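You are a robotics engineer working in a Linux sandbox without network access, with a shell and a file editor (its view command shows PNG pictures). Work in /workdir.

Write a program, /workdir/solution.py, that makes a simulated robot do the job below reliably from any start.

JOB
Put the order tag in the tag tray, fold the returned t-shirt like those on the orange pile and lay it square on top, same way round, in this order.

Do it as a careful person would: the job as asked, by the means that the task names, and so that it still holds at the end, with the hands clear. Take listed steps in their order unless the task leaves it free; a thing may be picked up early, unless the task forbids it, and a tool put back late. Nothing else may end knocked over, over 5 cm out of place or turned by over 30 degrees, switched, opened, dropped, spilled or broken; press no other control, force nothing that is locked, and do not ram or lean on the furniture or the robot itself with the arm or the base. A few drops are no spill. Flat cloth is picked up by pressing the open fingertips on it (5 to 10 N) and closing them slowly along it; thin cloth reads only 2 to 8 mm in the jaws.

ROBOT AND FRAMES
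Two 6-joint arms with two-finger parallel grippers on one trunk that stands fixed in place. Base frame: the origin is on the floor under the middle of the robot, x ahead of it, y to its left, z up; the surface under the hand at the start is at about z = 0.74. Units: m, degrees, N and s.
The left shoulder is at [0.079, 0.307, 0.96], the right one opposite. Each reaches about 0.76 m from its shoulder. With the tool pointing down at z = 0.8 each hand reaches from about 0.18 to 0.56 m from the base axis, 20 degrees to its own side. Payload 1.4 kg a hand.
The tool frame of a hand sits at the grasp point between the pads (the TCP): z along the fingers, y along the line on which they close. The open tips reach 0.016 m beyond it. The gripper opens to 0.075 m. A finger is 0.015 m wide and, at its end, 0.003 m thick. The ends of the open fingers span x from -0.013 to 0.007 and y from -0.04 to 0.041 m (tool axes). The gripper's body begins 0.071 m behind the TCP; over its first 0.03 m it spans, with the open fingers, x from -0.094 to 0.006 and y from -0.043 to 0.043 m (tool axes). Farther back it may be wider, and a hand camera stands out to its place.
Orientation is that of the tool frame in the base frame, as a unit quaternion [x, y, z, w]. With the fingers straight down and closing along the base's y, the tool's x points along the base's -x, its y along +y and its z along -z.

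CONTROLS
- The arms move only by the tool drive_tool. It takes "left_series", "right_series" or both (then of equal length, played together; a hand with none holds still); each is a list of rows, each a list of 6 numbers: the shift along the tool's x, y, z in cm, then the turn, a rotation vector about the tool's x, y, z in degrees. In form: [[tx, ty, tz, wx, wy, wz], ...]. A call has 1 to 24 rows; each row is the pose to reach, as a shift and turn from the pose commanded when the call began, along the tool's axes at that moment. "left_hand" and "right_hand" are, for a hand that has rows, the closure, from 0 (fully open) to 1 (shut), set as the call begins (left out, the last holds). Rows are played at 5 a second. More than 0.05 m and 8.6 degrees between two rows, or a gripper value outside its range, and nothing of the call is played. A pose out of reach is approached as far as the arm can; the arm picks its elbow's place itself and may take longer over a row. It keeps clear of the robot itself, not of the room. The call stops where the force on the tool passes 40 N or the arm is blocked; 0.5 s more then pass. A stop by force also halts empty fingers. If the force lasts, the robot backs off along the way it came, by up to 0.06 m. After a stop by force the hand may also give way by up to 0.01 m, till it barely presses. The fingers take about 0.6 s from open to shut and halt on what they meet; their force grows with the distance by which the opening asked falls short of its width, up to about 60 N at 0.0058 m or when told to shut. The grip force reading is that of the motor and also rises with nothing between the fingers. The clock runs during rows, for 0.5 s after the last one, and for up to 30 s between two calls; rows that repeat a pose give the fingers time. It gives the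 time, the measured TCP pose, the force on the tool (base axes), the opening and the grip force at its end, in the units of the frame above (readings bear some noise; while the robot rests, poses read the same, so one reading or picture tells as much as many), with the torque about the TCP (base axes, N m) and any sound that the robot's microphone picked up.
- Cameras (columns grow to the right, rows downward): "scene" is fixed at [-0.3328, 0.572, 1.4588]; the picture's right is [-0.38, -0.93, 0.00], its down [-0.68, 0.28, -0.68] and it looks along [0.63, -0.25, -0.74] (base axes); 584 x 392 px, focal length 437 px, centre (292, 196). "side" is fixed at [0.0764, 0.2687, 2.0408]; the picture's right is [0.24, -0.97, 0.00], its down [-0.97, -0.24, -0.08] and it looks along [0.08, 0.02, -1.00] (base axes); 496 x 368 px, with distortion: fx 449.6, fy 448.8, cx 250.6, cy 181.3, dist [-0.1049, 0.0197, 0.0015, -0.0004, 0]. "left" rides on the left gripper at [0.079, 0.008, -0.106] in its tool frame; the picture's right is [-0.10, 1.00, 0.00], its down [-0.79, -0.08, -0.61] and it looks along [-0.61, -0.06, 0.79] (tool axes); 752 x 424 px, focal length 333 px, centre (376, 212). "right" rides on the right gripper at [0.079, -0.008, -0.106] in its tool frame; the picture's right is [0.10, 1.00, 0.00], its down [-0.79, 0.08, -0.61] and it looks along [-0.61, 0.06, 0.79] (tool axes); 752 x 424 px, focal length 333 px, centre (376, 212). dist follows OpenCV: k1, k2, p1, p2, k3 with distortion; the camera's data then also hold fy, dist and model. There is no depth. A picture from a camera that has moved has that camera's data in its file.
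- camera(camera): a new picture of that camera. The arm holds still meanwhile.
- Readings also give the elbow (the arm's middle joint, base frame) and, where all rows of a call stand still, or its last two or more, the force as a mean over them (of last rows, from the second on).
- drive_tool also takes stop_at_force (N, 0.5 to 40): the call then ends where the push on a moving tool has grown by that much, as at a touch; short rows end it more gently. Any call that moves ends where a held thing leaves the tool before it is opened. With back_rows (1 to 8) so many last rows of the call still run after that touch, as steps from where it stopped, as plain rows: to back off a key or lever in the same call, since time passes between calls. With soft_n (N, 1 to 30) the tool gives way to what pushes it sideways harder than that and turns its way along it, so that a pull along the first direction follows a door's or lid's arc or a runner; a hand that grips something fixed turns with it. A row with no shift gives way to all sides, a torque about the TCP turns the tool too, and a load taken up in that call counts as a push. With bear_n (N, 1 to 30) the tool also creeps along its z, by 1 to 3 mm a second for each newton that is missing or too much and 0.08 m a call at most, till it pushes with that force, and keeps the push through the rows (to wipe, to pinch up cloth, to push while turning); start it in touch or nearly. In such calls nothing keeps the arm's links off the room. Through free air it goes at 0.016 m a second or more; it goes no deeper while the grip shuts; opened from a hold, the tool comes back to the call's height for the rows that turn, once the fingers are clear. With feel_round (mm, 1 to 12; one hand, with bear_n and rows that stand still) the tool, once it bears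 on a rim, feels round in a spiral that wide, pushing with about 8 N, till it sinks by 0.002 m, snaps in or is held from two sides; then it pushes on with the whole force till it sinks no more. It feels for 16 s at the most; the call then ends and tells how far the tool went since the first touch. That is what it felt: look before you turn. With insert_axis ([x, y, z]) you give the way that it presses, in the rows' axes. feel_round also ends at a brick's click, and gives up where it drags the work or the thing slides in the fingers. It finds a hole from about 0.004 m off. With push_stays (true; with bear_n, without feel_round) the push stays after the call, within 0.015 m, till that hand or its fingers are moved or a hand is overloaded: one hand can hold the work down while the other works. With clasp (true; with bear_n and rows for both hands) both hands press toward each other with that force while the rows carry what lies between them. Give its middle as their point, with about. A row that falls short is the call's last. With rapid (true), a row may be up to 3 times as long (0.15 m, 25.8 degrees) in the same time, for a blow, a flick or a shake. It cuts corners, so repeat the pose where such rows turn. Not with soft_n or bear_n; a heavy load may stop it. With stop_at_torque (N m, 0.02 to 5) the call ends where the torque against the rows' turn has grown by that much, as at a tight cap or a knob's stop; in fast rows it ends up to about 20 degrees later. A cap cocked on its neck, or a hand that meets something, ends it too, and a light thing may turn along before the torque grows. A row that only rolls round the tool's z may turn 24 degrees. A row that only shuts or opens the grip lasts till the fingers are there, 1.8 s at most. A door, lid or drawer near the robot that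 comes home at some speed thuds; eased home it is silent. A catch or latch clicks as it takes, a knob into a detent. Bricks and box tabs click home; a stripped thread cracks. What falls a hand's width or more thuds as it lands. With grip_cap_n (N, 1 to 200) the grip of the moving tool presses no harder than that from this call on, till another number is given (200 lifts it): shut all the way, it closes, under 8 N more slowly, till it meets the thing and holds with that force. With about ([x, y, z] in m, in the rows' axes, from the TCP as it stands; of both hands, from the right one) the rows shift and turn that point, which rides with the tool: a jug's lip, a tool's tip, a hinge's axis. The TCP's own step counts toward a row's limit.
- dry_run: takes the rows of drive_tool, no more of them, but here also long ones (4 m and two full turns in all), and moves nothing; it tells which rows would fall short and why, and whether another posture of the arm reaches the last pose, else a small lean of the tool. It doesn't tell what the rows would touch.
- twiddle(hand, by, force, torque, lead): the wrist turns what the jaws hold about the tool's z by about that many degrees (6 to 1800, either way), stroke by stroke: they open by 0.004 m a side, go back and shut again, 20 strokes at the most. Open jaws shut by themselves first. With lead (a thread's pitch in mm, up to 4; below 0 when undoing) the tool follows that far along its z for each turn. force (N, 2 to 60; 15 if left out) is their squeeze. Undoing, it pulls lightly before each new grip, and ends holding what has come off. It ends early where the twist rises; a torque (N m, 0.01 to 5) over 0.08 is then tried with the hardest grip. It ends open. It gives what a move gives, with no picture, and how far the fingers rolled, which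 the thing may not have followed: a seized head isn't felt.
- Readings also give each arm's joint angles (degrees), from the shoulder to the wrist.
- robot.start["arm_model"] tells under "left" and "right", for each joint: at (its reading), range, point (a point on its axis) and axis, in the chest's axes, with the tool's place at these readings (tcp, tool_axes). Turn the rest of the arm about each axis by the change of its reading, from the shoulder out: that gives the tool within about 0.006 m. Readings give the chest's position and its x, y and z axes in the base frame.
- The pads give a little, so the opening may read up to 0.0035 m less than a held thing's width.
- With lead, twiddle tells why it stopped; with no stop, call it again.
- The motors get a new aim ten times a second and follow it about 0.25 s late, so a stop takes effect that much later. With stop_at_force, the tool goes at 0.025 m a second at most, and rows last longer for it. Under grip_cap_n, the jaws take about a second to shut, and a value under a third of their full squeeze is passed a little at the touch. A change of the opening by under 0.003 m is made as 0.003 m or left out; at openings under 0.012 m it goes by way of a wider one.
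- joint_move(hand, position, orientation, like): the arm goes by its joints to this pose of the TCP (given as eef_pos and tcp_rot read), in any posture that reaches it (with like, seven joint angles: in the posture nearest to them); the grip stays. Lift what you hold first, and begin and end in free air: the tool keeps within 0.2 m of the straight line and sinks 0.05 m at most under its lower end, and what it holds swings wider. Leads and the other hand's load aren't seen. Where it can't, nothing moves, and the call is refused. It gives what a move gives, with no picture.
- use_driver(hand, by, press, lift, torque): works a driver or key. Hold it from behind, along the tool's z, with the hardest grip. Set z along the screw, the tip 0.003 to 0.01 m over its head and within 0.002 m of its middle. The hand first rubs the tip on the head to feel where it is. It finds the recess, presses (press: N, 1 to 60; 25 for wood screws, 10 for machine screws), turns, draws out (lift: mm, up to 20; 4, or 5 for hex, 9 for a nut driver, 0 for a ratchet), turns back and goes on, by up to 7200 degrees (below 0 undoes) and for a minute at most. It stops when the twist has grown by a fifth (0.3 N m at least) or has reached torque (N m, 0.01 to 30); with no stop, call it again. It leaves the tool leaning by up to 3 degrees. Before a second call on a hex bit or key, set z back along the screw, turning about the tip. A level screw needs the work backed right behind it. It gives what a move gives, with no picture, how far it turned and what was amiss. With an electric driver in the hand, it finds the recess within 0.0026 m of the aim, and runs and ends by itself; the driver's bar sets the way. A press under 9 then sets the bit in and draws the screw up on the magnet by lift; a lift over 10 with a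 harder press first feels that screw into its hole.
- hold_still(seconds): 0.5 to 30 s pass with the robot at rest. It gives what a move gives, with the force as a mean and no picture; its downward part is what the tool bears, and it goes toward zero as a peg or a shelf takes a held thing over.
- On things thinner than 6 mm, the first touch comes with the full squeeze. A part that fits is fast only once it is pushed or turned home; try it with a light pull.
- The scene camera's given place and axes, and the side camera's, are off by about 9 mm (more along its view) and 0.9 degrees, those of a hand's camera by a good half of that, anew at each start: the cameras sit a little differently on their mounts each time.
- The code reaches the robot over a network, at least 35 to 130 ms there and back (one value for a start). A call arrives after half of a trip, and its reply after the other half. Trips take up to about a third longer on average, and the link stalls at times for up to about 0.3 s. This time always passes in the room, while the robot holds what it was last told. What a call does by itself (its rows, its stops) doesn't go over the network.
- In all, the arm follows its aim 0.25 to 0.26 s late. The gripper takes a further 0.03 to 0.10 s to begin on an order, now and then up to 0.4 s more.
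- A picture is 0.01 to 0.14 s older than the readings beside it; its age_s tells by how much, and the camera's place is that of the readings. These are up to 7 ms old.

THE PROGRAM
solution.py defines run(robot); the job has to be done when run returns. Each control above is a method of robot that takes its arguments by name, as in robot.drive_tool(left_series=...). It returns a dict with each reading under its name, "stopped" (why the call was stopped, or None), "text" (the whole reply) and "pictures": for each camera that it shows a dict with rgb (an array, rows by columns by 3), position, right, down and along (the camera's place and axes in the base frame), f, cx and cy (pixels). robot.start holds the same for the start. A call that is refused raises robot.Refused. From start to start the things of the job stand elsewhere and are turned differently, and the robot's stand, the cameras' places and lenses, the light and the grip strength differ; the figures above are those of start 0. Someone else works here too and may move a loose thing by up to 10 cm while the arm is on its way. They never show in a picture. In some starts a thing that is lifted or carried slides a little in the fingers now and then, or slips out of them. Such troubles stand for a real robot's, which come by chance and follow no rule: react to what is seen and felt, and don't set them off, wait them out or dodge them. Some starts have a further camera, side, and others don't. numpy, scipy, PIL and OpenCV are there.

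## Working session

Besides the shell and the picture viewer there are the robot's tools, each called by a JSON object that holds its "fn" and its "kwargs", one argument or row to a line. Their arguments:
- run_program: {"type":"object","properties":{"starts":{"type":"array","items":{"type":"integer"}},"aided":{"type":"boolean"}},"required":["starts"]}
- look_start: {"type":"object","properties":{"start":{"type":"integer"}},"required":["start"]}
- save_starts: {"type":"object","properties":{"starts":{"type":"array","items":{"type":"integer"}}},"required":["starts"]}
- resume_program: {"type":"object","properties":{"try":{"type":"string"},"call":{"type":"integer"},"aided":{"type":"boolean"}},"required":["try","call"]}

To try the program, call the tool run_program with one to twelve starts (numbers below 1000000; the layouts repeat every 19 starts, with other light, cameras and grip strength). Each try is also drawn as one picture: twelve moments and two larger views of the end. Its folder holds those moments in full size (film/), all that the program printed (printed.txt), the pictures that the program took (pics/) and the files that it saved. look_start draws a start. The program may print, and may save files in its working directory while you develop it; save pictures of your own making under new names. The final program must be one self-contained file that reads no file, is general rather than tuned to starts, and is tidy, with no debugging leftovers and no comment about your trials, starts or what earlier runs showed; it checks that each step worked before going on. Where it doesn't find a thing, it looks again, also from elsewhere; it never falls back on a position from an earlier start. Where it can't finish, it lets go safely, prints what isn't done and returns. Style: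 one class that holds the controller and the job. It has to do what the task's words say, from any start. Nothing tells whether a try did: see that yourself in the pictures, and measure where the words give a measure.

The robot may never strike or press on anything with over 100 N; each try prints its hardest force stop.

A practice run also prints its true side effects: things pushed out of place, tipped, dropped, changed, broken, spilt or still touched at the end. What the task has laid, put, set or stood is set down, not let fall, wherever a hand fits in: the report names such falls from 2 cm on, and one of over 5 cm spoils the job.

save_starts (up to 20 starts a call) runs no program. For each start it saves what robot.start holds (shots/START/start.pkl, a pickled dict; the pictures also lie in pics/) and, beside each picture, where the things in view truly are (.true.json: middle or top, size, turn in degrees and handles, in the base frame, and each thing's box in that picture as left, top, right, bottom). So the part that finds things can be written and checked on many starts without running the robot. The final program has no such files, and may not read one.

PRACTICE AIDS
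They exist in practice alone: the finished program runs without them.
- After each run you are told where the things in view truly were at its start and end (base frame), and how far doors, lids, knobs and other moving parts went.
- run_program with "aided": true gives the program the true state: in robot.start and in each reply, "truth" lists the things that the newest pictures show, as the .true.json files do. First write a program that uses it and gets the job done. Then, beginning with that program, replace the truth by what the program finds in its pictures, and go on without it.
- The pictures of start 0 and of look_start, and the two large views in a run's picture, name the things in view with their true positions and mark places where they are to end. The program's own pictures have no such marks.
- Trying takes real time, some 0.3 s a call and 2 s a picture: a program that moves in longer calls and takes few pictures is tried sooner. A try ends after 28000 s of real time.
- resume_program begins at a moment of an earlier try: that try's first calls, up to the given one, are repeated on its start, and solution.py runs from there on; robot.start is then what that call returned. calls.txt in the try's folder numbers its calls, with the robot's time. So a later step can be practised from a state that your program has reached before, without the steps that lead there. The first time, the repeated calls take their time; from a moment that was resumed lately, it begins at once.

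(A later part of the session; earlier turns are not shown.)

```bash
cd /workdir && wc -l src/*.py && cat src/a_motion.py src/b_seeing.py
```

```text
   424 src/a_motion.py
   329 src/b_seeing.py
   116 src/c_tag.py
   541 src/d_cloth.py
   130 src/e_fold.py
   355 src/f_pile.py
   134 src/g_job.py
     4 src/i_run.py
     1 src/s14.py
     1 src/s4.py
     6 src/x1.py
    10 src/x10.py
     1 src/x11.py
     5 src/x12.py
    43 src/x13.py
    28 src/x2.py
    16 src/x3.py
    29 src/x4.py
    22 src/x5.py
    20 src/x6.py
     6 src/x7.py
    17 src/x8.py
    19 src/x9.py
   101 src/z_dev.py
  2358 total
"""Put the order tag in its tray, then spread, fold and pile the returned t-shirt."""
import functools
import itertools

import cv2
import numpy as np
from scipy import ndimage
from scipy.spatial.transform import Rotation

# The robot: lengths in m, angles in degrees.
HANDS = ('left', 'right')
SIDES = {'left': 1, 'right': -1}
BASE = {'left': np.array([0.06, 0.3, 0.96]), 'right': np.array([0.06, -0.3, 0.96])}
TOOL_DOWN = np.diag([-1.0, 1.0, -1.0])
UP = np.array([0.0, 0.0, 1.0])
WRIST = np.array([-0.044, 0.0, -0.1663])
JOINT_LOW = np.array([-134.0, -84.0, 38.0, -84.0, -84.0, -113.0])
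JOINT_HIGH = np.array([134.0, 114.0, 170.0, 84.0, 84.0, 113.0])
FINGER_TIP = 0.015
FULL_OPENING = 0.075
# Balls (x, y, z, radius in the tool frame) round the gripper's rail, camera and wrist.
TOOL_BALLS = np.array([[-0.044, 0.0, -0.105, 0.045], [-0.044, 0.065, -0.1, 0.032], [-0.044, -0.065, -0.1, 0.032],
                       [0.083, 0.0, -0.113, 0.03], [-0.044, 0.0, -0.166, 0.05]])
# Balls round the forearm, the wrist and the tool, each in its own frame, which the other arm has to keep out of.
ARM_BALLS = (np.array([[-0.012, 0.0, -0.012, 0.064], [0.008, 0.0, 0.047, 0.081], [0.116, 0.0, 0.06, 0.042],
                       [0.185, 0.0, 0.064, 0.043], [0.243, 0.0, 0.06, 0.052]]),
             np.array([[0.065, 0.0, -0.067, 0.04]]),
             np.array([[-0.04, 0.0, -0.15, 0.036], [-0.077, 0.053, -0.066, 0.02], [-0.077, -0.053, -0.066, 0.02],
                       [-0.04, 0.0, -0.09, 0.035], [0.084, 0.0, -0.12, 0.024], [0.0, 0.0, -0.012, 0.04]]))
# Corners of the shut fingers' end, and of the fingers where they are widest, in the tool frame.
FINGER_END = np.array([[x, y, 0.016] for x in (-0.013, 0.007) for y in (-0.003, 0.003)])
FINGER_BODY = np.array([[x, y, -0.055] for x in (-0.08, 0.007) for y in (-0.034, 0.034)])
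# Boxes are (x, y, turn, length, width, bottom, top).
MOUNTING_PLATE = (0.052, 0.0, 0.0, 0.225, 0.83, 0.8, 0.912)
MAST = (-0.05, 0.0, 0.0, 0.22, 0.14, 0.0, 2.0)
ROBOT_PARTS = [MOUNTING_PLATE, MAST, *((*base[:2], 0.0, 0.13, 0.13, 0.84, 1.02) for base in BASE.values())]

# The things of the job: length, width, height.
TABLE_Z = 0.74
SIZES = {'tray': (0.15, 0.14, 0.035), 'tag': (0.062, 0.04, 0.018), 'pile': (0.212, 0.182, 0.058)}
CORNER_RADIUS = {'tray': 0.01, 'tag': 0.002, 'pile': 0.02}
PILE_FOOT = np.array([0.229, 0.189])
PILE_GYRATION = 0.073  # how far from its middle the table's friction acts on it
PILE_SUN = (-0.052, 0.0, 0.0)  # the print on the top shirt; the collar is towards x
SUN_RAYS = 10
PILE_RIM = PILE_FOOT / 2 * np.array([(x, y) for x in (-1, -0.5, 0, 0.5, 1) for y in (-1, -0.5, 0, 0.5, 1)
                                     if 1 in (abs(x), abs(y))])

# Half the outline of the spread t-shirt: along it from the hem, and across it from its middle line.
HALF_SHIRT = np.array([[0.0, 0.157], [0.25, 0.157], [0.248, 0.2], [0.338, 0.234], [0.385, 0.125], [0.432, 0.052]])
SHIRT = np.vstack([HALF_SHIRT, [[0.423, 0.0]], HALF_SHIRT[::-1] * [1, -1]])
BODY = np.array([[0.0, 0.155], [0.36, 0.155], [0.42, 0.07], [0.42, -0.07], [0.36, -0.155], [0.0, -0.155]])
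SHIRT_SUN = np.array([0.258, 0.0])
HEAP_AREA = 0.065
# Lays that a hold is from the one for folding, by what the left and right hands have and whether the back faces the robot.
LAYS_LEFT = {('hem', 'hem', True): 0.0, ('sleeve', 'sleeve', False): 0.7,
             ('sleeve', 'sleeve', True): 3.0, ('hem', 'hem', False): 3.2}
FOLD_AT = 0.091  # from the middle line to the folded sides
COLLAR_END = np.array([[0.405, FOLD_AT], [0.432, 0.052], [0.423, 0.0], [0.432, -0.052], [0.405, -FOLD_AT]])
STRIP = np.vstack([[0.0, FOLD_AT], COLLAR_END, [0.0, -FOLD_AT]])
ONE_SIDE_IN = np.vstack([STRIP[:4], SHIRT[-6:]])
PACKET = (0.214, 0.184, 0.022)  # the folded t-shirt's length, width and height
HALF_FOLD_AT = 0.211
LOADED_PILE = (*SIZES['pile'][:2], SIZES['pile'][2] + PACKET[2])

CELL = 0.0025
PINCH_REACH = 0.63
HIGH_REACH = 0.7
HANG_HEIGHT = 0.53
LAY_WIDTH = 0.44
ARMS_GAP = 0.02
MOST_LAYS = 16
MOST_TRIES = 5
MOST_PUSHES = 32
PUSH_FRICTION = 0.15
PUSH_COST = 0.004  # what a push has to gain to be worth it
SLIDE_PRESS = 22  # N
SLIDE_OPENING = 0.06

# What a pixel shows.
OTHER, TABLE, TRAY, CLOTH, TAG, PRINT = range(6)
COLOUR = {'tray': TRAY, 'tag': TAG, 'pile': CLOTH}


class ShirtFolder:
    """Two-armed controller and the job that it does."""

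    def __init__(self, robot):
        self.robot = robot
        self.reading = robot.start
        self.command = {hand: self.read_pose(hand) for hand in HANDS}
        self.holding = dict.fromkeys(HANDS, False)
        self.fixed_cameras = [name for name in robot.start['pictures'] if name not in HANDS]
        # Per camera: its turn and shift on the mount, then the offsets of its arm's joints.
        self.errors = {name: np.zeros(12) for name in (*HANDS, *self.fixed_cameras)}
        self.places = {}
        self.sizes = dict(SIZES)
        self.sun = np.array(PILE_SUN)  # the place of the topmost print, in the pile's frame
        self.homes = {}  # where the things stood that have been moved aside
        self.push_slack = {}  # per side of the pile, how much of a push's stroke is lost
        self.leniencies = itertools.count(0.0, 0.003)
        self.leniency = 0.0  # added to the tolerances for the folds; it grows with every new beginning
        self.table = None
        self.fixtures = ROBOT_PARTS
        self.chance = np.random.default_rng(0)

    # ------------------------------------------------------------------ geometry

    @staticmethod
    def turn(axis, angle):
        """Rotation matrix about the x, y or z axis (0, 1 or 2)."""
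        cos, sin = np.cos(np.radians(angle)), np.sin(np.radians(angle))
        i, j = (axis + 1) % 3, (axis + 2) % 3
        matrix = np.eye(3)
        matrix[i, i], matrix[i, j], matrix[j, i], matrix[j, j] = cos, -sin, sin, cos
        return matrix

    @staticmethod
    def direction(angle):
        return np.array([np.cos(np.radians(angle)), np.sin(np.radians(angle))])

    @staticmethod
    def bearing(vector):
        return np.degrees(np.arctan2(vector[1], vector[0]))

    @staticmethod
    def wrap(angle, period=360):
        return (angle + period / 2) % period - period / 2

    @staticmethod
    def point(xy, height):
        """The point at a height above the table."""
        return np.array([xy[0], xy[1], TABLE_Z + height])

    @staticmethod
    def between(first, second, share):
        """The pose a share of the way from one pose to another."""
        turn = Rotation.from_matrix(first[1].T @ second[1]).as_rotvec()
        return first[0] + share * (second[0] - first[0]), first[1] @ Rotation.from_rotvec(share * turn).as_matrix()

    @staticmethod
    def angle_between(first, second):
        return np.degrees(np.arccos(np.clip((np.trace(first.T @ second) - 1) / 2, -1, 1)))

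    def to_base(self, place, local):
        """Points of the frame at place (x, y, turn), in the base frame."""
        return np.asarray(local) @ self.turn(2, place[2])[:2, :2].T + np.asarray(place[:2])

    def to_local(self, place, points):
        return (np.asarray(points)[..., :2] - np.asarray(place[:2])) @ self.turn(2, place[2])[:2, :2]

    def place_in(self, place, local):
        """A place given in the frame at another place, in the base frame."""
        return np.r_[self.to_base(place, local[:2]), place[2] + local[2]]

    def outside(self, box, points):
        """How far points lie outside a box's footprint; negative within it."""
        excess = np.abs(self.to_local(box, points)) - np.array(box[3:5]) / 2
        return np.linalg.norm(np.maximum(excess, 0), axis=-1) + np.minimum(excess.max(axis=-1), 0)

    def box_of(self, thing):
        length, width, height = self.sizes[thing]
        return (*self.places[thing], length, width, TABLE_Z, TABLE_Z + height)

    def obstacles(self, things=('tray', 'pile')):
        return [self.box_of(thing) for thing in things if thing in self.places]

    # ---------------------------------------------------------------- kinematics

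    def attitude(self, heading, tilt=0.0):
        """Fingers down, tilted towards a heading and closing level, across it."""
        return self.turn(2, heading) @ self.turn(1, -tilt) @ TOOL_DOWN

    def azimuth(self, hand, position):
        return self.bearing(np.asarray(position[:2]) - BASE[hand][:2])

    @staticmethod
    def radius(hand, positions):
        return np.linalg.norm(np.asarray(positions)[..., :2] - BASE[hand][:2], axis=-1)

    def joints_for(self, hand, position, axes):
        """The six joint angles of a pose; beyond the arm's length, those of the stretched arm."""
        wrist = position + axes @ WRIST - BASE[hand]
        swing = self.bearing(wrist)
        local = self.turn(2, -swing) @ axes @ TOOL_DOWN
        pitch = np.arctan2(local[0, 2], local[2, 2])
        out = np.hypot(wrist[0], wrist[1]) - 0.02 + 0.074 * np.sin(pitch)
        up = wrist[2] + 0.074 * np.cos(pitch)
        upper, fore = 0.264, np.hypot(0.245, 0.06)
        cosine = min(1.0, max(-1.0, (out ** 2 + up ** 2 - upper ** 2 - fore ** 2) / (2 * upper * fore)))
        bend = np.arccos(cosine)
        shoulder = np.arctan2(out, up) - np.arctan2(fore * np.sin(bend), upper + fore * cosine)
        elbow = bend + np.arctan2(0.06, 0.245)
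        return np.array([swing, *np.degrees([shoulder, elbow, pitch + np.pi - shoulder - elbow,
                                             -np.arcsin(np.clip(local[1, 2], -1, 1)),
                                             np.arctan2(local[1, 0], local[1, 1])])])

    def chain(self, hand, joints):
        """The poses of the forearm, the wrist and the tool at these joint angles."""
        axes = self.turn(2, joints[0])
        shoulder = BASE[hand] + 0.02 * axes[:, 0]
        axes = axes @ self.turn(1, joints[1])
        forearm = shoulder + 0.264 * axes[:, 2], axes @ self.turn(1, joints[2] - 90)
        wrist = forearm[0] + forearm[1] @ [0.245, 0.0, 0.06], forearm[1] @ self.turn(1, joints[3] - 90)
        axes = wrist[1] @ self.turn(0, joints[4]) @ self.turn(2, joints[5]) @ TOOL_DOWN
        return forearm, wrist, (wrist[0] - 0.074 * wrist[1][:, 2] - axes @ WRIST, axes)

    def offset(self, hand, pose, sign):
        """A pose as read turned into the true one (sign 1), or back (sign -1)."""
        return self.chain(hand, self.joints_for(hand, *pose) + sign * self.errors[hand][6:])[2]

    def read_pose(self, hand):
        return (np.array(self.reading[hand + '_eef_pos'], float),
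                Rotation.from_quat(self.reading[hand + '_tcp_rot']).as_matrix())

    def actual(self, hand):
        return self.offset(hand, self.read_pose(hand), 1)

    def aimed(self, hand):
        return self.offset(hand, self.command[hand], 1)

    def within_joints(self, hand, position, axes):
        joints = self.joints_for(hand, position, axes) - self.errors[hand][6:]
        return (joints > JOINT_LOW).all() and (joints < JOINT_HIGH).all()

    def reaches(self, hand, position, axes, things=('tray', 'pile')):
        """Whether the arm can take a pose with its gripper's body clear of the room."""
        if not self.within_joints(hand, position, axes):
            return False
        centres, radii = position + TOOL_BALLS[:, :3] @ axes.T, TOOL_BALLS[:, 3]
        if (centres[:, 2] - radii).min() < TABLE_Z + 0.008:
            return False
        for box in self.fixtures + self.obstacles(things):
            rise = np.maximum(0, np.maximum(centres[:, 2] - box[6], box[5] - centres[:, 2]))
            if (rise < radii + 0.005).any() and (
                    np.hypot(np.maximum(self.outside(box, centres), 0), rise) < radii + 0.005).any():
                return False
        return True

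    def lean(self, hand, position, axes):
        """The pose with these axes leaned in the arm's plane as little as it needs, or None."""
        position = np.asarray(position, float)
        plane = self.turn(2, self.azimuth(hand, position))
        for angle in itertools.chain([0], *((step, -step) for step in range(2, 42, 2)), range(42, 126, 2)):
            leaned = plane @ self.turn(1, -angle) @ plane.T @ axes
            if self.reaches(hand, position, leaned):
                return position, leaned
        return None

    def stance(self, hand, position, roll=0.0, tilt=0.0):
        """The most upright pose at a position, rolled away from the arm's plane, or None."""
        axes = self.attitude(self.azimuth(hand, position), tilt) @ self.turn(2, -roll)
        return next(filter(None, (self.lean(hand, position, self.turn(1, back) @ axes) for back in (0, 12, 24, 36))), None)

    def level_stance(self, hand, position, headings, most_tilt=38):
        """The first pose with level fingertips, at one of the headings, that also has room above."""
        for heading in headings:
            for tilt in sorted(range(-38, most_tilt + 1, 2), key=abs):
                axes = self.attitude(heading, tilt)
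                if all(self.reaches(hand, position + rise * UP, axes) for rise in (-0.004, 0.04)):
                    return position, axes
        return None

    def balls(self, hand, pose):
        links = self.chain(hand, self.joints_for(hand, *pose))
        return np.vstack([np.c_[position + balls[:, :3] @ axes.T, balls[:, 3]]
                          for (position, axes), balls in zip(links, ARM_BALLS)])

    def arms_gap(self, poses):
        """The room between the two arms at these poses."""
        left, right = (self.balls(hand, poses[hand]) for hand in HANDS)
        return (np.linalg.norm(left[:, None, :3] - right[:, :3], axis=2) - left[:, None, 3] - right[:, 3]).min()

    def least_gap(self, ways):
        """The least room between the arms while they follow their waypoints; one with a single one stays there."""
        count = max(map(len, ways.values()))
        ways = {hand: way + way[-1:] * (count - len(way)) for hand, way in ways.items()}
        return min(self.arms_gap({hand: self.between(way[leg], way[leg + 1], share) for hand, way in ways.items()})
                   for leg in range(count - 1) for share in (0.25, 0.5, 0.75, 1.0))

    # -------------------------------------------------------------------- motion

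    def call(self, control, **arguments):
        reply = getattr(self.robot, control)(**arguments)
        if 'left_eef_pos' in reply:
            self.reading = reply
        return reply

    def rows_through(self, ways, speed):
        """Poses, a fifth of a second apart, that lead the hands through their waypoints together."""
< truncated lines 317-538 >
...d
    def outlines(mask):
        contours = cv2.findContours(mask.astype(np.uint8), cv2.RETR_EXTERNAL, cv2.CHAIN_APPROX_NONE)[0]
        return [contour[:, 0] for contour in contours]

    @staticmethod
    def thinned(points, count):
        return points[::max(1, int(np.ceil(len(points) / count)))]

    def solid(self, thing, place):
        """Points round the foot and the top of a thing that stands at a place."""
        (length, width, height), radius = self.sizes[thing], CORNER_RADIUS[thing]
        rim = self.direction(np.arange(15, 360, 30)).T
        rim = self.to_base(place, np.sign(rim) * (np.array([length, width]) / 2 - radius) + 1.035 * radius * rim)
        return np.vstack([np.c_[rim, np.full(len(rim), TABLE_Z + rise)] for rise in (0, height)])

    def blobs(self, view, thing):
        """Patches of a thing's colour on the table: their middles, areas and edges against the table."""
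        labels = view['labels']
        mask = labels == COLOUR[thing]
        if thing == 'pile':
            mask |= (labels == PRINT) & self.morph(mask, cv2.MORPH_DILATE, 7)
        backdrop = (labels == TABLE) | ((labels == TRAY) & (thing == 'tag'))
        backdrop = self.morph(self.morph(backdrop, cv2.MORPH_OPEN, 3), cv2.MORPH_DILATE, 9)
        backdrop[:3], backdrop[-3:], backdrop[:, :3], backdrop[:, -3:] = False, False, False, False
        found = []
        for outline in self.outlines(self.morph(mask, cv2.MORPH_CLOSE, 5)):
            edge = outline[backdrop[outline[:, 1], outline[:, 0]]]
            if len(edge) < max(15, 0.25 * len(outline)):
                continue
            plan = self.on_plane(view, self.rays_of(view, outline), self.sizes[thing][2] / 2)
            middle = (plan.min(axis=0) + plan.max(axis=0)) / 2
            area = cv2.contourArea(cv2.convexHull(plan.astype(np.float32))) / np.prod(self.sizes[thing][:2])
            if self.outside(self.table, middle) < 0.02 and 0.25 < area < 4:
                found.append({'middle': middle, 'whole': len(edge) / len(outline), 'plan': plan,
                              'rays': self.rays_of(view, self.thinned(edge, 50)),
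                              'sun': self.sun_in(view, outline, self.sizes[thing][2]) if thing == 'pile' else None})
        return found

    def sun_in(self, view, outline, height):
        """The ray to the print's disc, if it shows whole within an outline."""
        for patch in self.outlines(self.morph(view['labels'] == PRINT, cv2.MORPH_OPEN, 3)):
            if len(patch) < 12 or cv2.pointPolygonTest(outline, patch.mean(axis=0), False) < 0:
                continue
            rays = self.rays_of(view, patch)
            plan = self.on_plane(view, rays, height).astype(np.float32)
            area, radius = cv2.contourArea(plan), cv2.minEnclosingCircle(plan * 1000)[1] / 1000
            if 0.02 < radius < 0.034 and area > 0.66 * np.pi * radius ** 2:
                return rays.mean(axis=0)
        return None

    def read_print(self, views, guess, height):
        """The place and turn of the print on a folded shirt, both being roughly known; or None."""
        disc, found = self.grid((-0.07, -0.07), (0.07, 0.07), 0.0015), []
        ring = np.abs(np.linalg.norm(disc, axis=-1) - 0.051) < 0.019
        for view in views:
            rim = guess[:2] + 0.06 * self.direction(np.arange(0, 360, 30)).T
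            outline = self.pixels_of(view, [self.point(spot, height) for spot in rim]).astype(np.float32)
            ray = self.sun_in(view, outline, height) if view['tool'] else None
            if ray is not None:
                sun = (*self.on_plane(view, ray[None], height)[0], guess[2])
                rays = disc[ring & (self.sample(view, view['labels'], self.to_base(sun, disc), height) == PRINT)]
                phase = np.exp(1j * SUN_RAYS * np.arctan2(rays[:, 1], rays[:, 0])).sum() / max(len(rays), 400)
                if abs(phase) > 0.4:
                    found.append([*sun[:2], guess[2] + np.degrees(np.angle(-phase)) / SUN_RAYS])
        return np.median(found, axis=0) if found else None

    def shape_misfit(self, view, eye, thing, place, blob):
        """How many pixels a patch's edge, and the print in it, lie from where a thing at a place has them."""
        local = (self.solid(thing, place) - eye[0]) @ eye[1].T
        flat = local[:, :2] / np.maximum(local[:, 2:], 0.02)
        hull = flat[cv2.convexHull(flat.astype(np.float32), returnPoints=False)[:, 0]]
        normals = (np.roll(hull, -1, axis=0) - hull) @ [[0, -1], [1, 0]]
        normals /= np.linalg.norm(normals, axis=1, keepdims=True) + 1e-12
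        misses = (blob['rays'][:, :2] @ normals.T - (hull * normals).sum(axis=1)).max(axis=1) * view['focal'][0] + 0.5
        if blob['sun'] is None:
            return misses
        sun = eye[1] @ (self.point(self.to_base(place, self.sun[:2]), self.sizes[thing][2]) - eye[0])
        return np.r_[misses, np.tile((blob['sun'][:2] - sun[:2] / max(sun[2], 0.02)) * view['focal'], 20)]

    def table_rim(self, view):
        """Rays along the borders of the table's colour that no thing of the job makes."""
        labels = view['labels']
        keep = ~self.morph(self.morph((labels == TRAY) | (labels == TAG) | (view['red'] > 0.3), cv2.MORPH_OPEN, 3),
                           cv2.MORPH_DILATE, 15)
        keep[:4], keep[-4:], keep[:, :4], keep[:, -4:] = False, False, False, False
        rim = [outline for outline in self.outlines(self.morph(labels == TABLE, cv2.MORPH_OPEN, 5)) if len(outline) > 150]
        rim = np.vstack(rim + [np.zeros((0, 2), int)])
        rays = self.rays_of(view, rim[keep[rim[:, 1], rim[:, 0]]])
        return self.thinned(rays[np.abs(self.rim_misfit(view, self.eye(view), self.table, rays)) < 30], 150)

    def rim_misfit(self, view, eye, table, rays):
        """How many pixels the rays pass from the nearest edge of the table."""
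        corners = self.to_base(table, np.array([[1, 1], [1, -1], [-1, -1], [-1, 1]]) * np.array(table[3:5]) / 2)
        corners = (np.c_[corners, np.full(4, TABLE_Z)] - eye[0]) @ eye[1].T
        lines = np.cross(corners, np.roll(corners, -1, axis=0))
        misses = rays @ (lines / np.linalg.norm(lines[:, :2], axis=1, keepdims=True)).T * view['focal'][0] + 0.5
        return misses[np.arange(len(rays)), np.abs(misses).argmin(axis=1)]

    @staticmethod
    def adjust(start, spread, terms, scales):
        """Robust least squares. Terms are (indices, function of those values, weight); spread is the prior's."""
        values = np.array(start, float)
        for scale in scales:
            normal, slope = np.diag(spread ** -2.0), (values - start) / spread ** 2
            for indices, misfit, weight in terms:
                residual = misfit(values[indices])
                nudges = np.diag(1e-3 * spread[indices])
                jacobian = np.stack([(misfit(values[indices] + nudge) - residual) / nudge.sum() for nudge in nudges], 1)
                jacobian[np.abs(jacobian * spread[indices]).max(axis=1) > 1000] = 0
                weights = weight / (1 + (residual / scale) ** 2) ** 2
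                normal[np.ix_(indices, indices)] += jacobian.T @ (weights[:, None] * jacobian)
                slope[indices] += jacobian.T @ (weights * residual)
            values -= np.linalg.solve(normal, slope)
        return values

    def find_table(self, views):
        """The rectangle that holds the most of the table's colour and the least else."""
        grid = self.grid((-0.6, -1.3), (1.4, 1.3), 0.01)
        seen = np.array([self.sample(view, view['labels'], grid, 0, 255) for view in views])
        score = np.clip((seen == TABLE).sum(axis=0) - 0.6 * (seen == OTHER).sum(axis=0), -1, 1)
        points, score = grid[score != 0], score[score != 0]
        best = (0, None)
        for turn in np.arange(-45.0, 45.0):
            cells = np.round(self.to_local((0, 0, turn), points) * 100).astype(int) + 200
            limits = np.array([[0, 400], [0, 400]])
            for axis in (0, 1, 0, 1):
                within = (cells[:, 1 - axis] >= limits[1 - axis, 0]) & (cells[:, 1 - axis] <= limits[1 - axis, 1])
                gains = score[within] if limits.max() < 400 else np.maximum(score[within], 0) - 0.1
                total = np.cumsum(np.bincount(cells[within, axis], gains, 400))
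                end = (total - np.minimum.accumulate(total)).argmax()
                limits[axis] = end - total[end::-1].argmin() + 1, end
            gain = total[end] - total[:end + 1].min()
            if gain > best[0]:
                best = gain, (*self.to_base((0, 0, turn), limits.mean(axis=1) / 100 - 2), turn,
                              *(np.diff(limits)[:, 0] + 1) / 100)
        if best[0] < 1000:
            raise RuntimeError('the table is not to be seen')
        self.table = np.array(best[1])

    def wall(self):
        """A box for the wall at the table's right end, with a margin for the forearm."""
        turn = self.table[2] + 90 * (self.table[4] > self.table[3])
        left = self.direction(turn) * np.sign(self.direction(turn)[1])
        return (*(self.table[:2] - (max(self.table[3:]) / 2 + 0.47) * left), turn, 1.0, 4.0, 0.0, 3.0)

    def sightings(self, views, thing, near, within=0.09):
        """For each view that shows it, the patch of a thing that is near a place."""
        found = []
        for view in views:
            blobs = [blob for blob in self.blobs(view, thing) if np.linalg.norm(blob['middle'] - near[:2]) < within]
            if blobs:
                found.append((view, max(blobs, key=lambda blob: len(blob['plan']))))
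        return found

    def locate(self, views, thing, tolerance=1.5):
        """Find a thing where its shape best explains the pictures; whether it was found."""
        middles = []
        for blob in sorted((blob for view in views for blob in self.blobs(view, thing)), key=lambda blob: -blob['whole']):
            if all(np.linalg.norm(blob['middle'] - middle) > 0.07 for middle in middles):
                middles.append(blob['middle'])
        best = (0, None)
        for middle in middles[:4]:
            terms = [(np.arange(3), lambda place, view=view, eye=self.eye(view), blob=blob:
                      self.shape_misfit(view, eye, thing, place, blob), 1.0)
                     for view, blob in self.sightings(views, thing, middle)]
            for turn in range(0, 360 if thing == 'pile' else 180, 45):
                place = self.adjust([*middle, turn], np.array([0.05, 0.05, 60]), terms,
                                    np.geomspace(40, 2 * tolerance, 9))
                support = np.concatenate([1 / (1 + (misfit(place) / tolerance) ** 2) for _, misfit, _ in terms])
                if support.sum() > 15 and support.sum() * support.mean() > best[0]:
                    best = support.sum() * support.mean(), place
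        if best[1] is not None:
            self.places[thing] = best[1]
        return best[1] is not None

    def calibrate(self, views):
        """Fit the joints' offsets, the cameras' mounts, the table and the things to all pictures at once."""
        names = [*self.errors, *self.places, 'table']
        blocks = [*(np.zeros(12) for _ in self.errors), *self.places.values(), self.table]
        spreads = ([[0.5] * 3 + [0.005] * 3 + [2.0] * 6 if name in HANDS else [0.9] * 3 + [0.01] * 3 + [1.0] * 6
                    for name in self.errors] + [[0.04, 0.04, 20]] * len(self.places) + [[0.04, 0.04, 4, 0.06, 0.06]])
        index = dict(zip(names, np.split(np.arange(sum(map(len, blocks))), np.cumsum([len(b) for b in blocks]))))
        terms = []
        for view in views:
            rays = self.table_rim(view)
            if len(rays):
                terms.append((np.r_[index[view['camera']], index['table']], lambda values, view=view, rays=rays:
                              self.rim_misfit(view, self.eye(view, values[:12]), values[12:], rays), 0.03))
        for thing, place in self.places.items():
            for view, blob in self.sightings(views, thing, place):
                terms.append((np.r_[index[view['camera']], index[thing]],
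                              lambda values, view=view, thing=thing, blob=blob: self.shape_misfit(
                                  view, self.eye(view, values[:12]), thing, values[12:], blob),
                              0.03 if thing == 'pile' else 0.08))
        values = self.adjust(np.concatenate(blocks), np.concatenate(spreads), terms, np.geomspace(40, 2.5, 14))
        self.errors = {name: values[index[name]] for name in self.errors}
        self.places = {thing: values[index[thing]] for thing in self.places}
        self.table = values[index['table']]

    def lookout(self, hand, target, swing=0.0, distance=0.3, height=0.3, roll=0.0):
        """A pose from which a hand's camera sees a place on the table past the fingers."""
        limits = (-62, 115) if hand == 'left' else (-115, 62)
        azimuth, far = np.clip(self.azimuth(hand, target) + swing, *limits), self.radius(hand, target)
        for radius in np.arange(np.clip(far - distance, np.clip(far - 0.12, 0.17, 0.23), 0.4), 0.16, -0.03):
            tilt = self.bearing((height, far - radius)) - self.bearing((height, distance))
            pose = self.raised(hand, azimuth, radius, height, roll, max(tilt, 0))
            if pose:
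                return pose
        return self.rest_pose(hand)

    def peek(self, hand, pose):
        self.travel(hand, pose, 0.18, opening=0.0)
        return self.shoot(hand)

    def survey(self):
        """Look all round, find the table, the tray, the tag and the pile, and calibrate on them."""
        self.move({hand: [self.rest_pose(hand)] for hand in HANDS}, opening=0.0)
        views = [self.shoot(camera) for camera in (*self.fixed_cameras, *HANDS)]
        for hand, side in zip(HANDS, (1, -1)):
            views += [self.peek(hand, self.raised(hand, side * azimuth, 0.2, 0.3)) for azimuth in (70, 5, -45)]
            self.rest([hand])
        self.find_table(views)
        self.fixtures = [*ROBOT_PARTS, self.wall()]
        for thing in ('tray', 'tag'):
            self.locate(views, thing, 8)
        self.calibrate(views)
        self.locate(views, 'pile', 4)
        for hand in HANDS:
            targets = sorted([place[:2] for place in self.places.values()] + [np.array(self.table[:2])],
                             key=lambda target: self.azimuth(hand, target))
            for target, roll in zip(targets, itertools.cycle((35, -35))):
                if self.radius(hand, target) < 0.85:
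                    views.append(self.peek(hand, self.lookout(hand, target, -roll / 2, 0.08, 0.19, roll)))
                    views.append(self.peek(hand, self.lookout(hand, target, roll / 4, 0.25, 0.36, -roll / 2)))
            self.rest([hand])
        for tolerance in (5, 2):
            for thing in SIZES:
                self.locate(views, thing, tolerance)
            self.calibrate(views)
        self.fixtures = [*ROBOT_PARTS, self.wall()]
        return views
```

```bash
cd /workdir && sed -n 314,424p src/a_motion.py; sed -n 1,118p src/b_seeing.py
```

```text
        return {hand: poses[1:] for hand, poses in rows.items()}

    def move(self, ways, speed=0.235, opening=None, lag=0.035, **options):
        """Lead hands through waypoints; whether they got to the end."""
        rows = self.rows_through(ways, speed)
        if speed > 0.24:
            options['rapid'] = True
        for start in range(0, len(next(iter(rows.values()))), 24):
            arguments = dict(options)
            for hand, poses in rows.items():
                position, axes = self.command[hand]
                poses = [self.offset(hand, pose, -1) for pose in poses[start:start + 24]]
                arguments[hand + '_series'] = [
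                    [*(100 * axes.T @ (spot - position)).tolist(),
                     *Rotation.from_matrix(axes.T @ turned).as_rotvec(degrees=True).tolist()] for spot, turned in poses]
                if opening is not None:
                    arguments[hand + '_hand'] = 1 - opening / FULL_OPENING
                self.command[hand] = poses[-1]
            stopped = self.call('drive_tool', **arguments)['stopped']
            if not all([self.keep_track(hand, stopped, 'bear_n' in options, lag) for hand in rows]):
                return False
        return True

    def keep_track(self, hand, stopped, bearing, lag):
        """Square the remembered command with the readings; False if the call fell short."""
        command, read = self.command[hand], self.read_pose(hand)
        if bearing and not stopped:
            way = command[1][:, 2]
            self.command[hand] = command[0] + way * (way @ (read[0] - command[0]) + 0.005), command[1]
        elif stopped or np.linalg.norm(command[0] - read[0]) > lag or self.angle_between(command[1], read[1]) > 290 * lag:
            self.command[hand] = read
            return False
        elif not self.holding[hand] and read[0][2] > TABLE_Z + 0.05:
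            self.command[hand] = self.between(command, read, 0.2)
        return True

    def set_jaws(self, hands, opening, **options):
        return self.move({hand: [self.aimed(hand)] for hand in hands}, opening=opening, **options)

    def way_over(self, hand, goal, height):
        """Waypoints to a pose: up to a height, round the shoulder and down."""
        start = self.aimed(hand)
        ends = [self.lean(hand, np.array([*pose[0][:2], max(pose[0][2], TABLE_Z + height)]), pose[1]) or pose
                for pose in (start, goal)]
        first, last = (self.joints_for(hand, *pose) for pose in ends)
        way = [ends[0]]
        for share in (0.25, 0.5, 0.75):
            position, axes = self.chain(hand, first + share * (last - first))[2]
            position[2] = max(position[2], TABLE_Z + height)
            way.append(self.lean(hand, position, axes) or (position, axes))
        return [pose for pose, before in zip(way + [ends[1], goal], [start] + way + [ends[1]])
                if pose is goal or np.linalg.norm(pose[0] - before[0]) > 0.002
                or self.angle_between(pose[1], before[1]) > 1]

    def gap_on_way(self, hand, way, still):
        """The least room that a hand's way leaves to the other arm, which stays at a pose."""
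        return self.least_gap({hand: [self.aimed(hand), *way], self.other(hand): [still]})

    def is_clear(self, hand, way):
        """Whether a hand's way leaves the other arm enough room, or no less than it has."""
        now = {hand: self.aimed(hand) for hand in HANDS}
        return self.gap_on_way(hand, way, now[self.other(hand)]) > min(0.04, max(self.arms_gap(now) - 0.003, 0.012))

    def step_apart(self):
        """Move both hands a little, never downward, so that the arms get more room."""
        now, options = {hand: self.aimed(hand) for hand in HANDS}, []
        for _ in range(60):
            ways = {hand: [pose, self.lean(hand, pose[0] + self.chance.uniform((-0.06, -0.06, 0.01), 0.06), pose[1])]
                    for hand, pose in now.items()}
            if all(way[1] and self.angle_between(way[0][1], way[1][1]) < 25 for way in ways.values()):
                goal = {hand: way[1] for hand, way in ways.items()}
                options.append((min(self.least_gap(ways), 0.05) + 0.5 * min(self.arms_gap(goal), 0.08), goal))
        if options:
            self.move({hand: [pose] for hand, pose in max(options, key=lambda option: option[0])[1].items()}, 0.15)

    def travel(self, hand, goal, height=0.13, opening=None, speed=0.4):
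        """Take an empty hand to a pose, moving the other one aside if it is in the way."""
        if goal is None:
            raise RuntimeError('a place is out of reach')
        other = self.other(hand)
        for _ in range(6):
            way = self.way_over(hand, goal, height)
            clear = self.is_clear(hand, way)
            if not clear and not self.holding[other]:
                aside = self.way_over(other, self.rest_pose(other), 0.2)
                clear = self.is_clear(other, aside) and self.move({other: aside}, speed)
            if clear and self.move({hand: way}, speed, opening):
                return
            self.step_apart()
        raise RuntimeError('an arm is held up on its way')

    def raise_hands(self, hands, rise):
        poses = {hand: self.aimed(hand) for hand in hands}
        return self.move({hand: [self.lean(hand, position + rise * UP, axes) or (position + rise * UP, axes)]
                          for hand, (position, axes) in poses.items()})

    @staticmethod
    def other(hand):
        return HANDS[hand == 'left']

    def raised(self, hand, azimuth, radius, height, roll=0.0, tilt=0.0):
        """A pose in the air, given round the shoulder."""
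        return self.stance(hand, self.point(BASE[hand][:2] + radius * self.direction(azimuth), height), roll, tilt)

    def rest_pose(self, hand):
        return self.raised(hand, 45 if hand == 'left' else -45, 0.24, 0.3)

    def rest(self, hands=HANDS):
        for hand in sorted(hands, key=lambda hand: -self.gap_on_way(
                hand, self.way_over(hand, self.rest_pose(hand), 0.2), self.aimed(self.other(hand)))):
            self.travel(hand, self.rest_pose(hand), 0.2)

    # -------------------------------------------------------------------- seeing

    @staticmethod
    def classify(rgb):
        """What each pixel shows, going by its hue against the table's, and its redness."""
        image = cv2.GaussianBlur(rgb.astype(np.float32), (0, 0), 1.0) + 4
        red, blue = np.log(image[..., 0] / image[..., 1]), np.log(image[..., 2] / image[..., 1])
        teal = (red < -0.14) & (np.abs(blue) < 0.15) & (image[..., 1] > 50)
        table_red, table_blue, table_green = (
            [np.median(channel[teal]) for channel in (red, blue, image[..., 1])] if teal.sum() > 500
            else (-0.23, -0.02, 110))
        red, blue = red - table_red - 0.23, blue - table_blue - 0.02
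        labels = np.full(red.shape, OTHER, np.uint8)
        labels[(red < -0.125) & (np.abs(blue) < 0.2) & (image[..., 1] > 30)] = TABLE
        labels[(blue > 0.15) & (red < 0)] = TRAY
        labels[(red > 0.09) & (blue < -0.1)] = CLOTH
        bright = image[..., 1] > 1.08 * table_green
        labels[(red > 0) & (red < 0.24) & (blue < -0.1) & bright] = PRINT
        labels[(blue < -0.33) & (red > -0.15) & (red < 0.16) & (image[..., 1] > 0.85 * table_green)] = TAG
        return labels, red

    def shoot(self, camera):
        """A new picture with what is needed to place its camera."""
        picture = self.call('camera', camera=camera)['pictures'][camera]
        labels, red = self.classify(picture['rgb'])
        return {'camera': camera, 'labels': labels, 'red': red, 'rgb': picture['rgb'],
                'focal': np.array([picture['f'], picture.get('fy') or picture['f']]),
                'centre': np.array([picture['cx'], picture['cy']]), 'dist': picture.get('dist'),
                'position': np.array(picture['position']),
                'axes': np.array([picture['right'], picture['down'], picture['along']]),
                'tool': self.read_pose(camera) if camera in HANDS else None}

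    def eye(self, view, errors=None):
        """The true position and axes of a picture's camera."""
        errors = self.errors[view['camera']] if errors is None else errors
        turn = Rotation.from_rotvec(errors[:3], degrees=True).as_matrix()
        if view['tool'] is None:
            return view['position'] + errors[3:6], view['axes'] @ turn.T
        read, read_axes = view['tool']
        position, axes = self.chain(view['camera'], self.joints_for(view['camera'], read, read_axes) + errors[6:])[2]
        return (position + axes @ (read_axes.T @ (view['position'] - read) + errors[3:6]),
                view['axes'] @ (axes @ turn @ read_axes.T).T)

    def pixels_of(self, view, points):
        """Where points appear in a picture; far outside it if they lie behind the camera."""
        position, axes = self.eye(view)
        local = (np.asarray(points) - position) @ axes.T
        flat = local[..., :2] / np.maximum(local[..., 2:], 1e-3)
        if view['dist'] is not None:
            k1, k2, p1, p2, k3 = view['dist']
            x, y = flat[..., 0], flat[..., 1]
            square = np.minimum(x * x + y * y, 1.5)
            gain = 1 + square * (k1 + square * (k2 + square * k3))
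            flat = np.stack([x * gain + 2 * p1 * x * y + p2 * (square + 2 * x * x),
                             y * gain + p1 * (square + 2 * y * y) + 2 * p2 * x * y], -1)
        return np.clip(flat * view['focal'] + view['centre'], -5000, 5000)

    @staticmethod
    def rays_of(view, pixels):
        """Pixels as undistorted rays in the camera's axes."""
        flat = (np.asarray(pixels, float).reshape(-1, 2) - view['centre']) / view['focal']
        if view['dist'] is not None and len(flat):
            flat = cv2.undistortPoints(flat[:, None], np.eye(3), np.array(view['dist'], float))[:, 0]
        return np.c_[flat, np.ones(len(flat))]

    def on_plane(self, view, rays, height):
        """Where rays meet the level plane at a height above the table."""
        position, axes = self.eye(view)
        rays = rays @ axes
        return position[:2] + rays[:, :2] * (TABLE_Z + height - position[2]) / np.minimum(rays[:, 2:], -0.02)

    def sample(self, view, image, grid, height, border=0):
        """An image of a view, read at a grid of places in a level plane."""
        pixels = self.pixels_of(view, np.dstack([grid, np.full(grid.shape[:2], TABLE_Z + height)])).astype(np.float32)
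        mode = cv2.INTER_NEAREST if image.dtype == np.uint8 else cv2.INTER_LINEAR
        return cv2.remap(image, pixels, None, mode, borderValue=border)

    @staticmethod
    def grid(low, high, step):
        return np.dstack(np.meshgrid(np.arange(low[0], high[0], step), np.arange(low[1], high[1], step), indexing='ij'))

    @staticmethod
    def morph(mask, operation, size):
        kernel = cv2.getStructuringElement(cv2.MORPH_ELLIPSE, (size, size))
        return cv2.morphologyEx(mask.astype(np.uint8), operation, kernel) > 0

    @staticmethod
    def outlines(mask):
        contours = cv2.findContours(mask.astype(np.uint8), cv2.RETR_EXTERNAL, cv2.CHAIN_APPROX_NONE)[0]
        return [contour[:, 0] for contour in contours]

    @staticmethod
    def thinned(points, count):
        return points[::max(1, int(np.ceil(len(points) / count)))]

    def solid(self, thing, place):
        """Points round the foot and the top of a thing that stands at a place."""
        (length, width, height), radius = self.sizes[thing], CORNER_RADIUS[thing]
        rim = self.direction(np.arange(15, 360, 30)).T
        rim = self.to_base(place, np.sign(rim) * (np.array([length, width]) / 2 - radius) + 1.035 * radius * rim)
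        return np.vstack([np.c_[rim, np.full(len(rim), TABLE_Z + rise)] for rise in (0, height)])

    def blobs(self, view, thing):
        """Patches of a thing's colour on the table: their middles, areas and edges against the table."""
        labels = view['labels']
        mask = labels == COLOUR[thing]
        if thing == 'pile':
            mask |= (labels == PRINT) & self.morph(mask, cv2.MORPH_DILATE, 7)
        backdrop = (labels == TABLE) | ((labels == TRAY) & (thing == 'tag'))
        backdrop = self.morph(self.morph(backdrop, cv2.MORPH_OPEN, 3), cv2.MORPH_DILATE, 9)
        backdrop[:3], backdrop[-3:], backdrop[:, :3], backdrop[:, -3:] = False, False, False, False
        found = []
        for outline in self.outlines(self.morph(mask, cv2.MORPH_CLOSE, 5)):
            edge = outline[backdrop[outline[:, 1], outline[:, 0]]]
            if len(edge) < max(15, 0.25 * len(outline)):
                continue
            plan = self.on_plane(view, self.rays_of(view, outline), self.sizes[thing][2] / 2)
```

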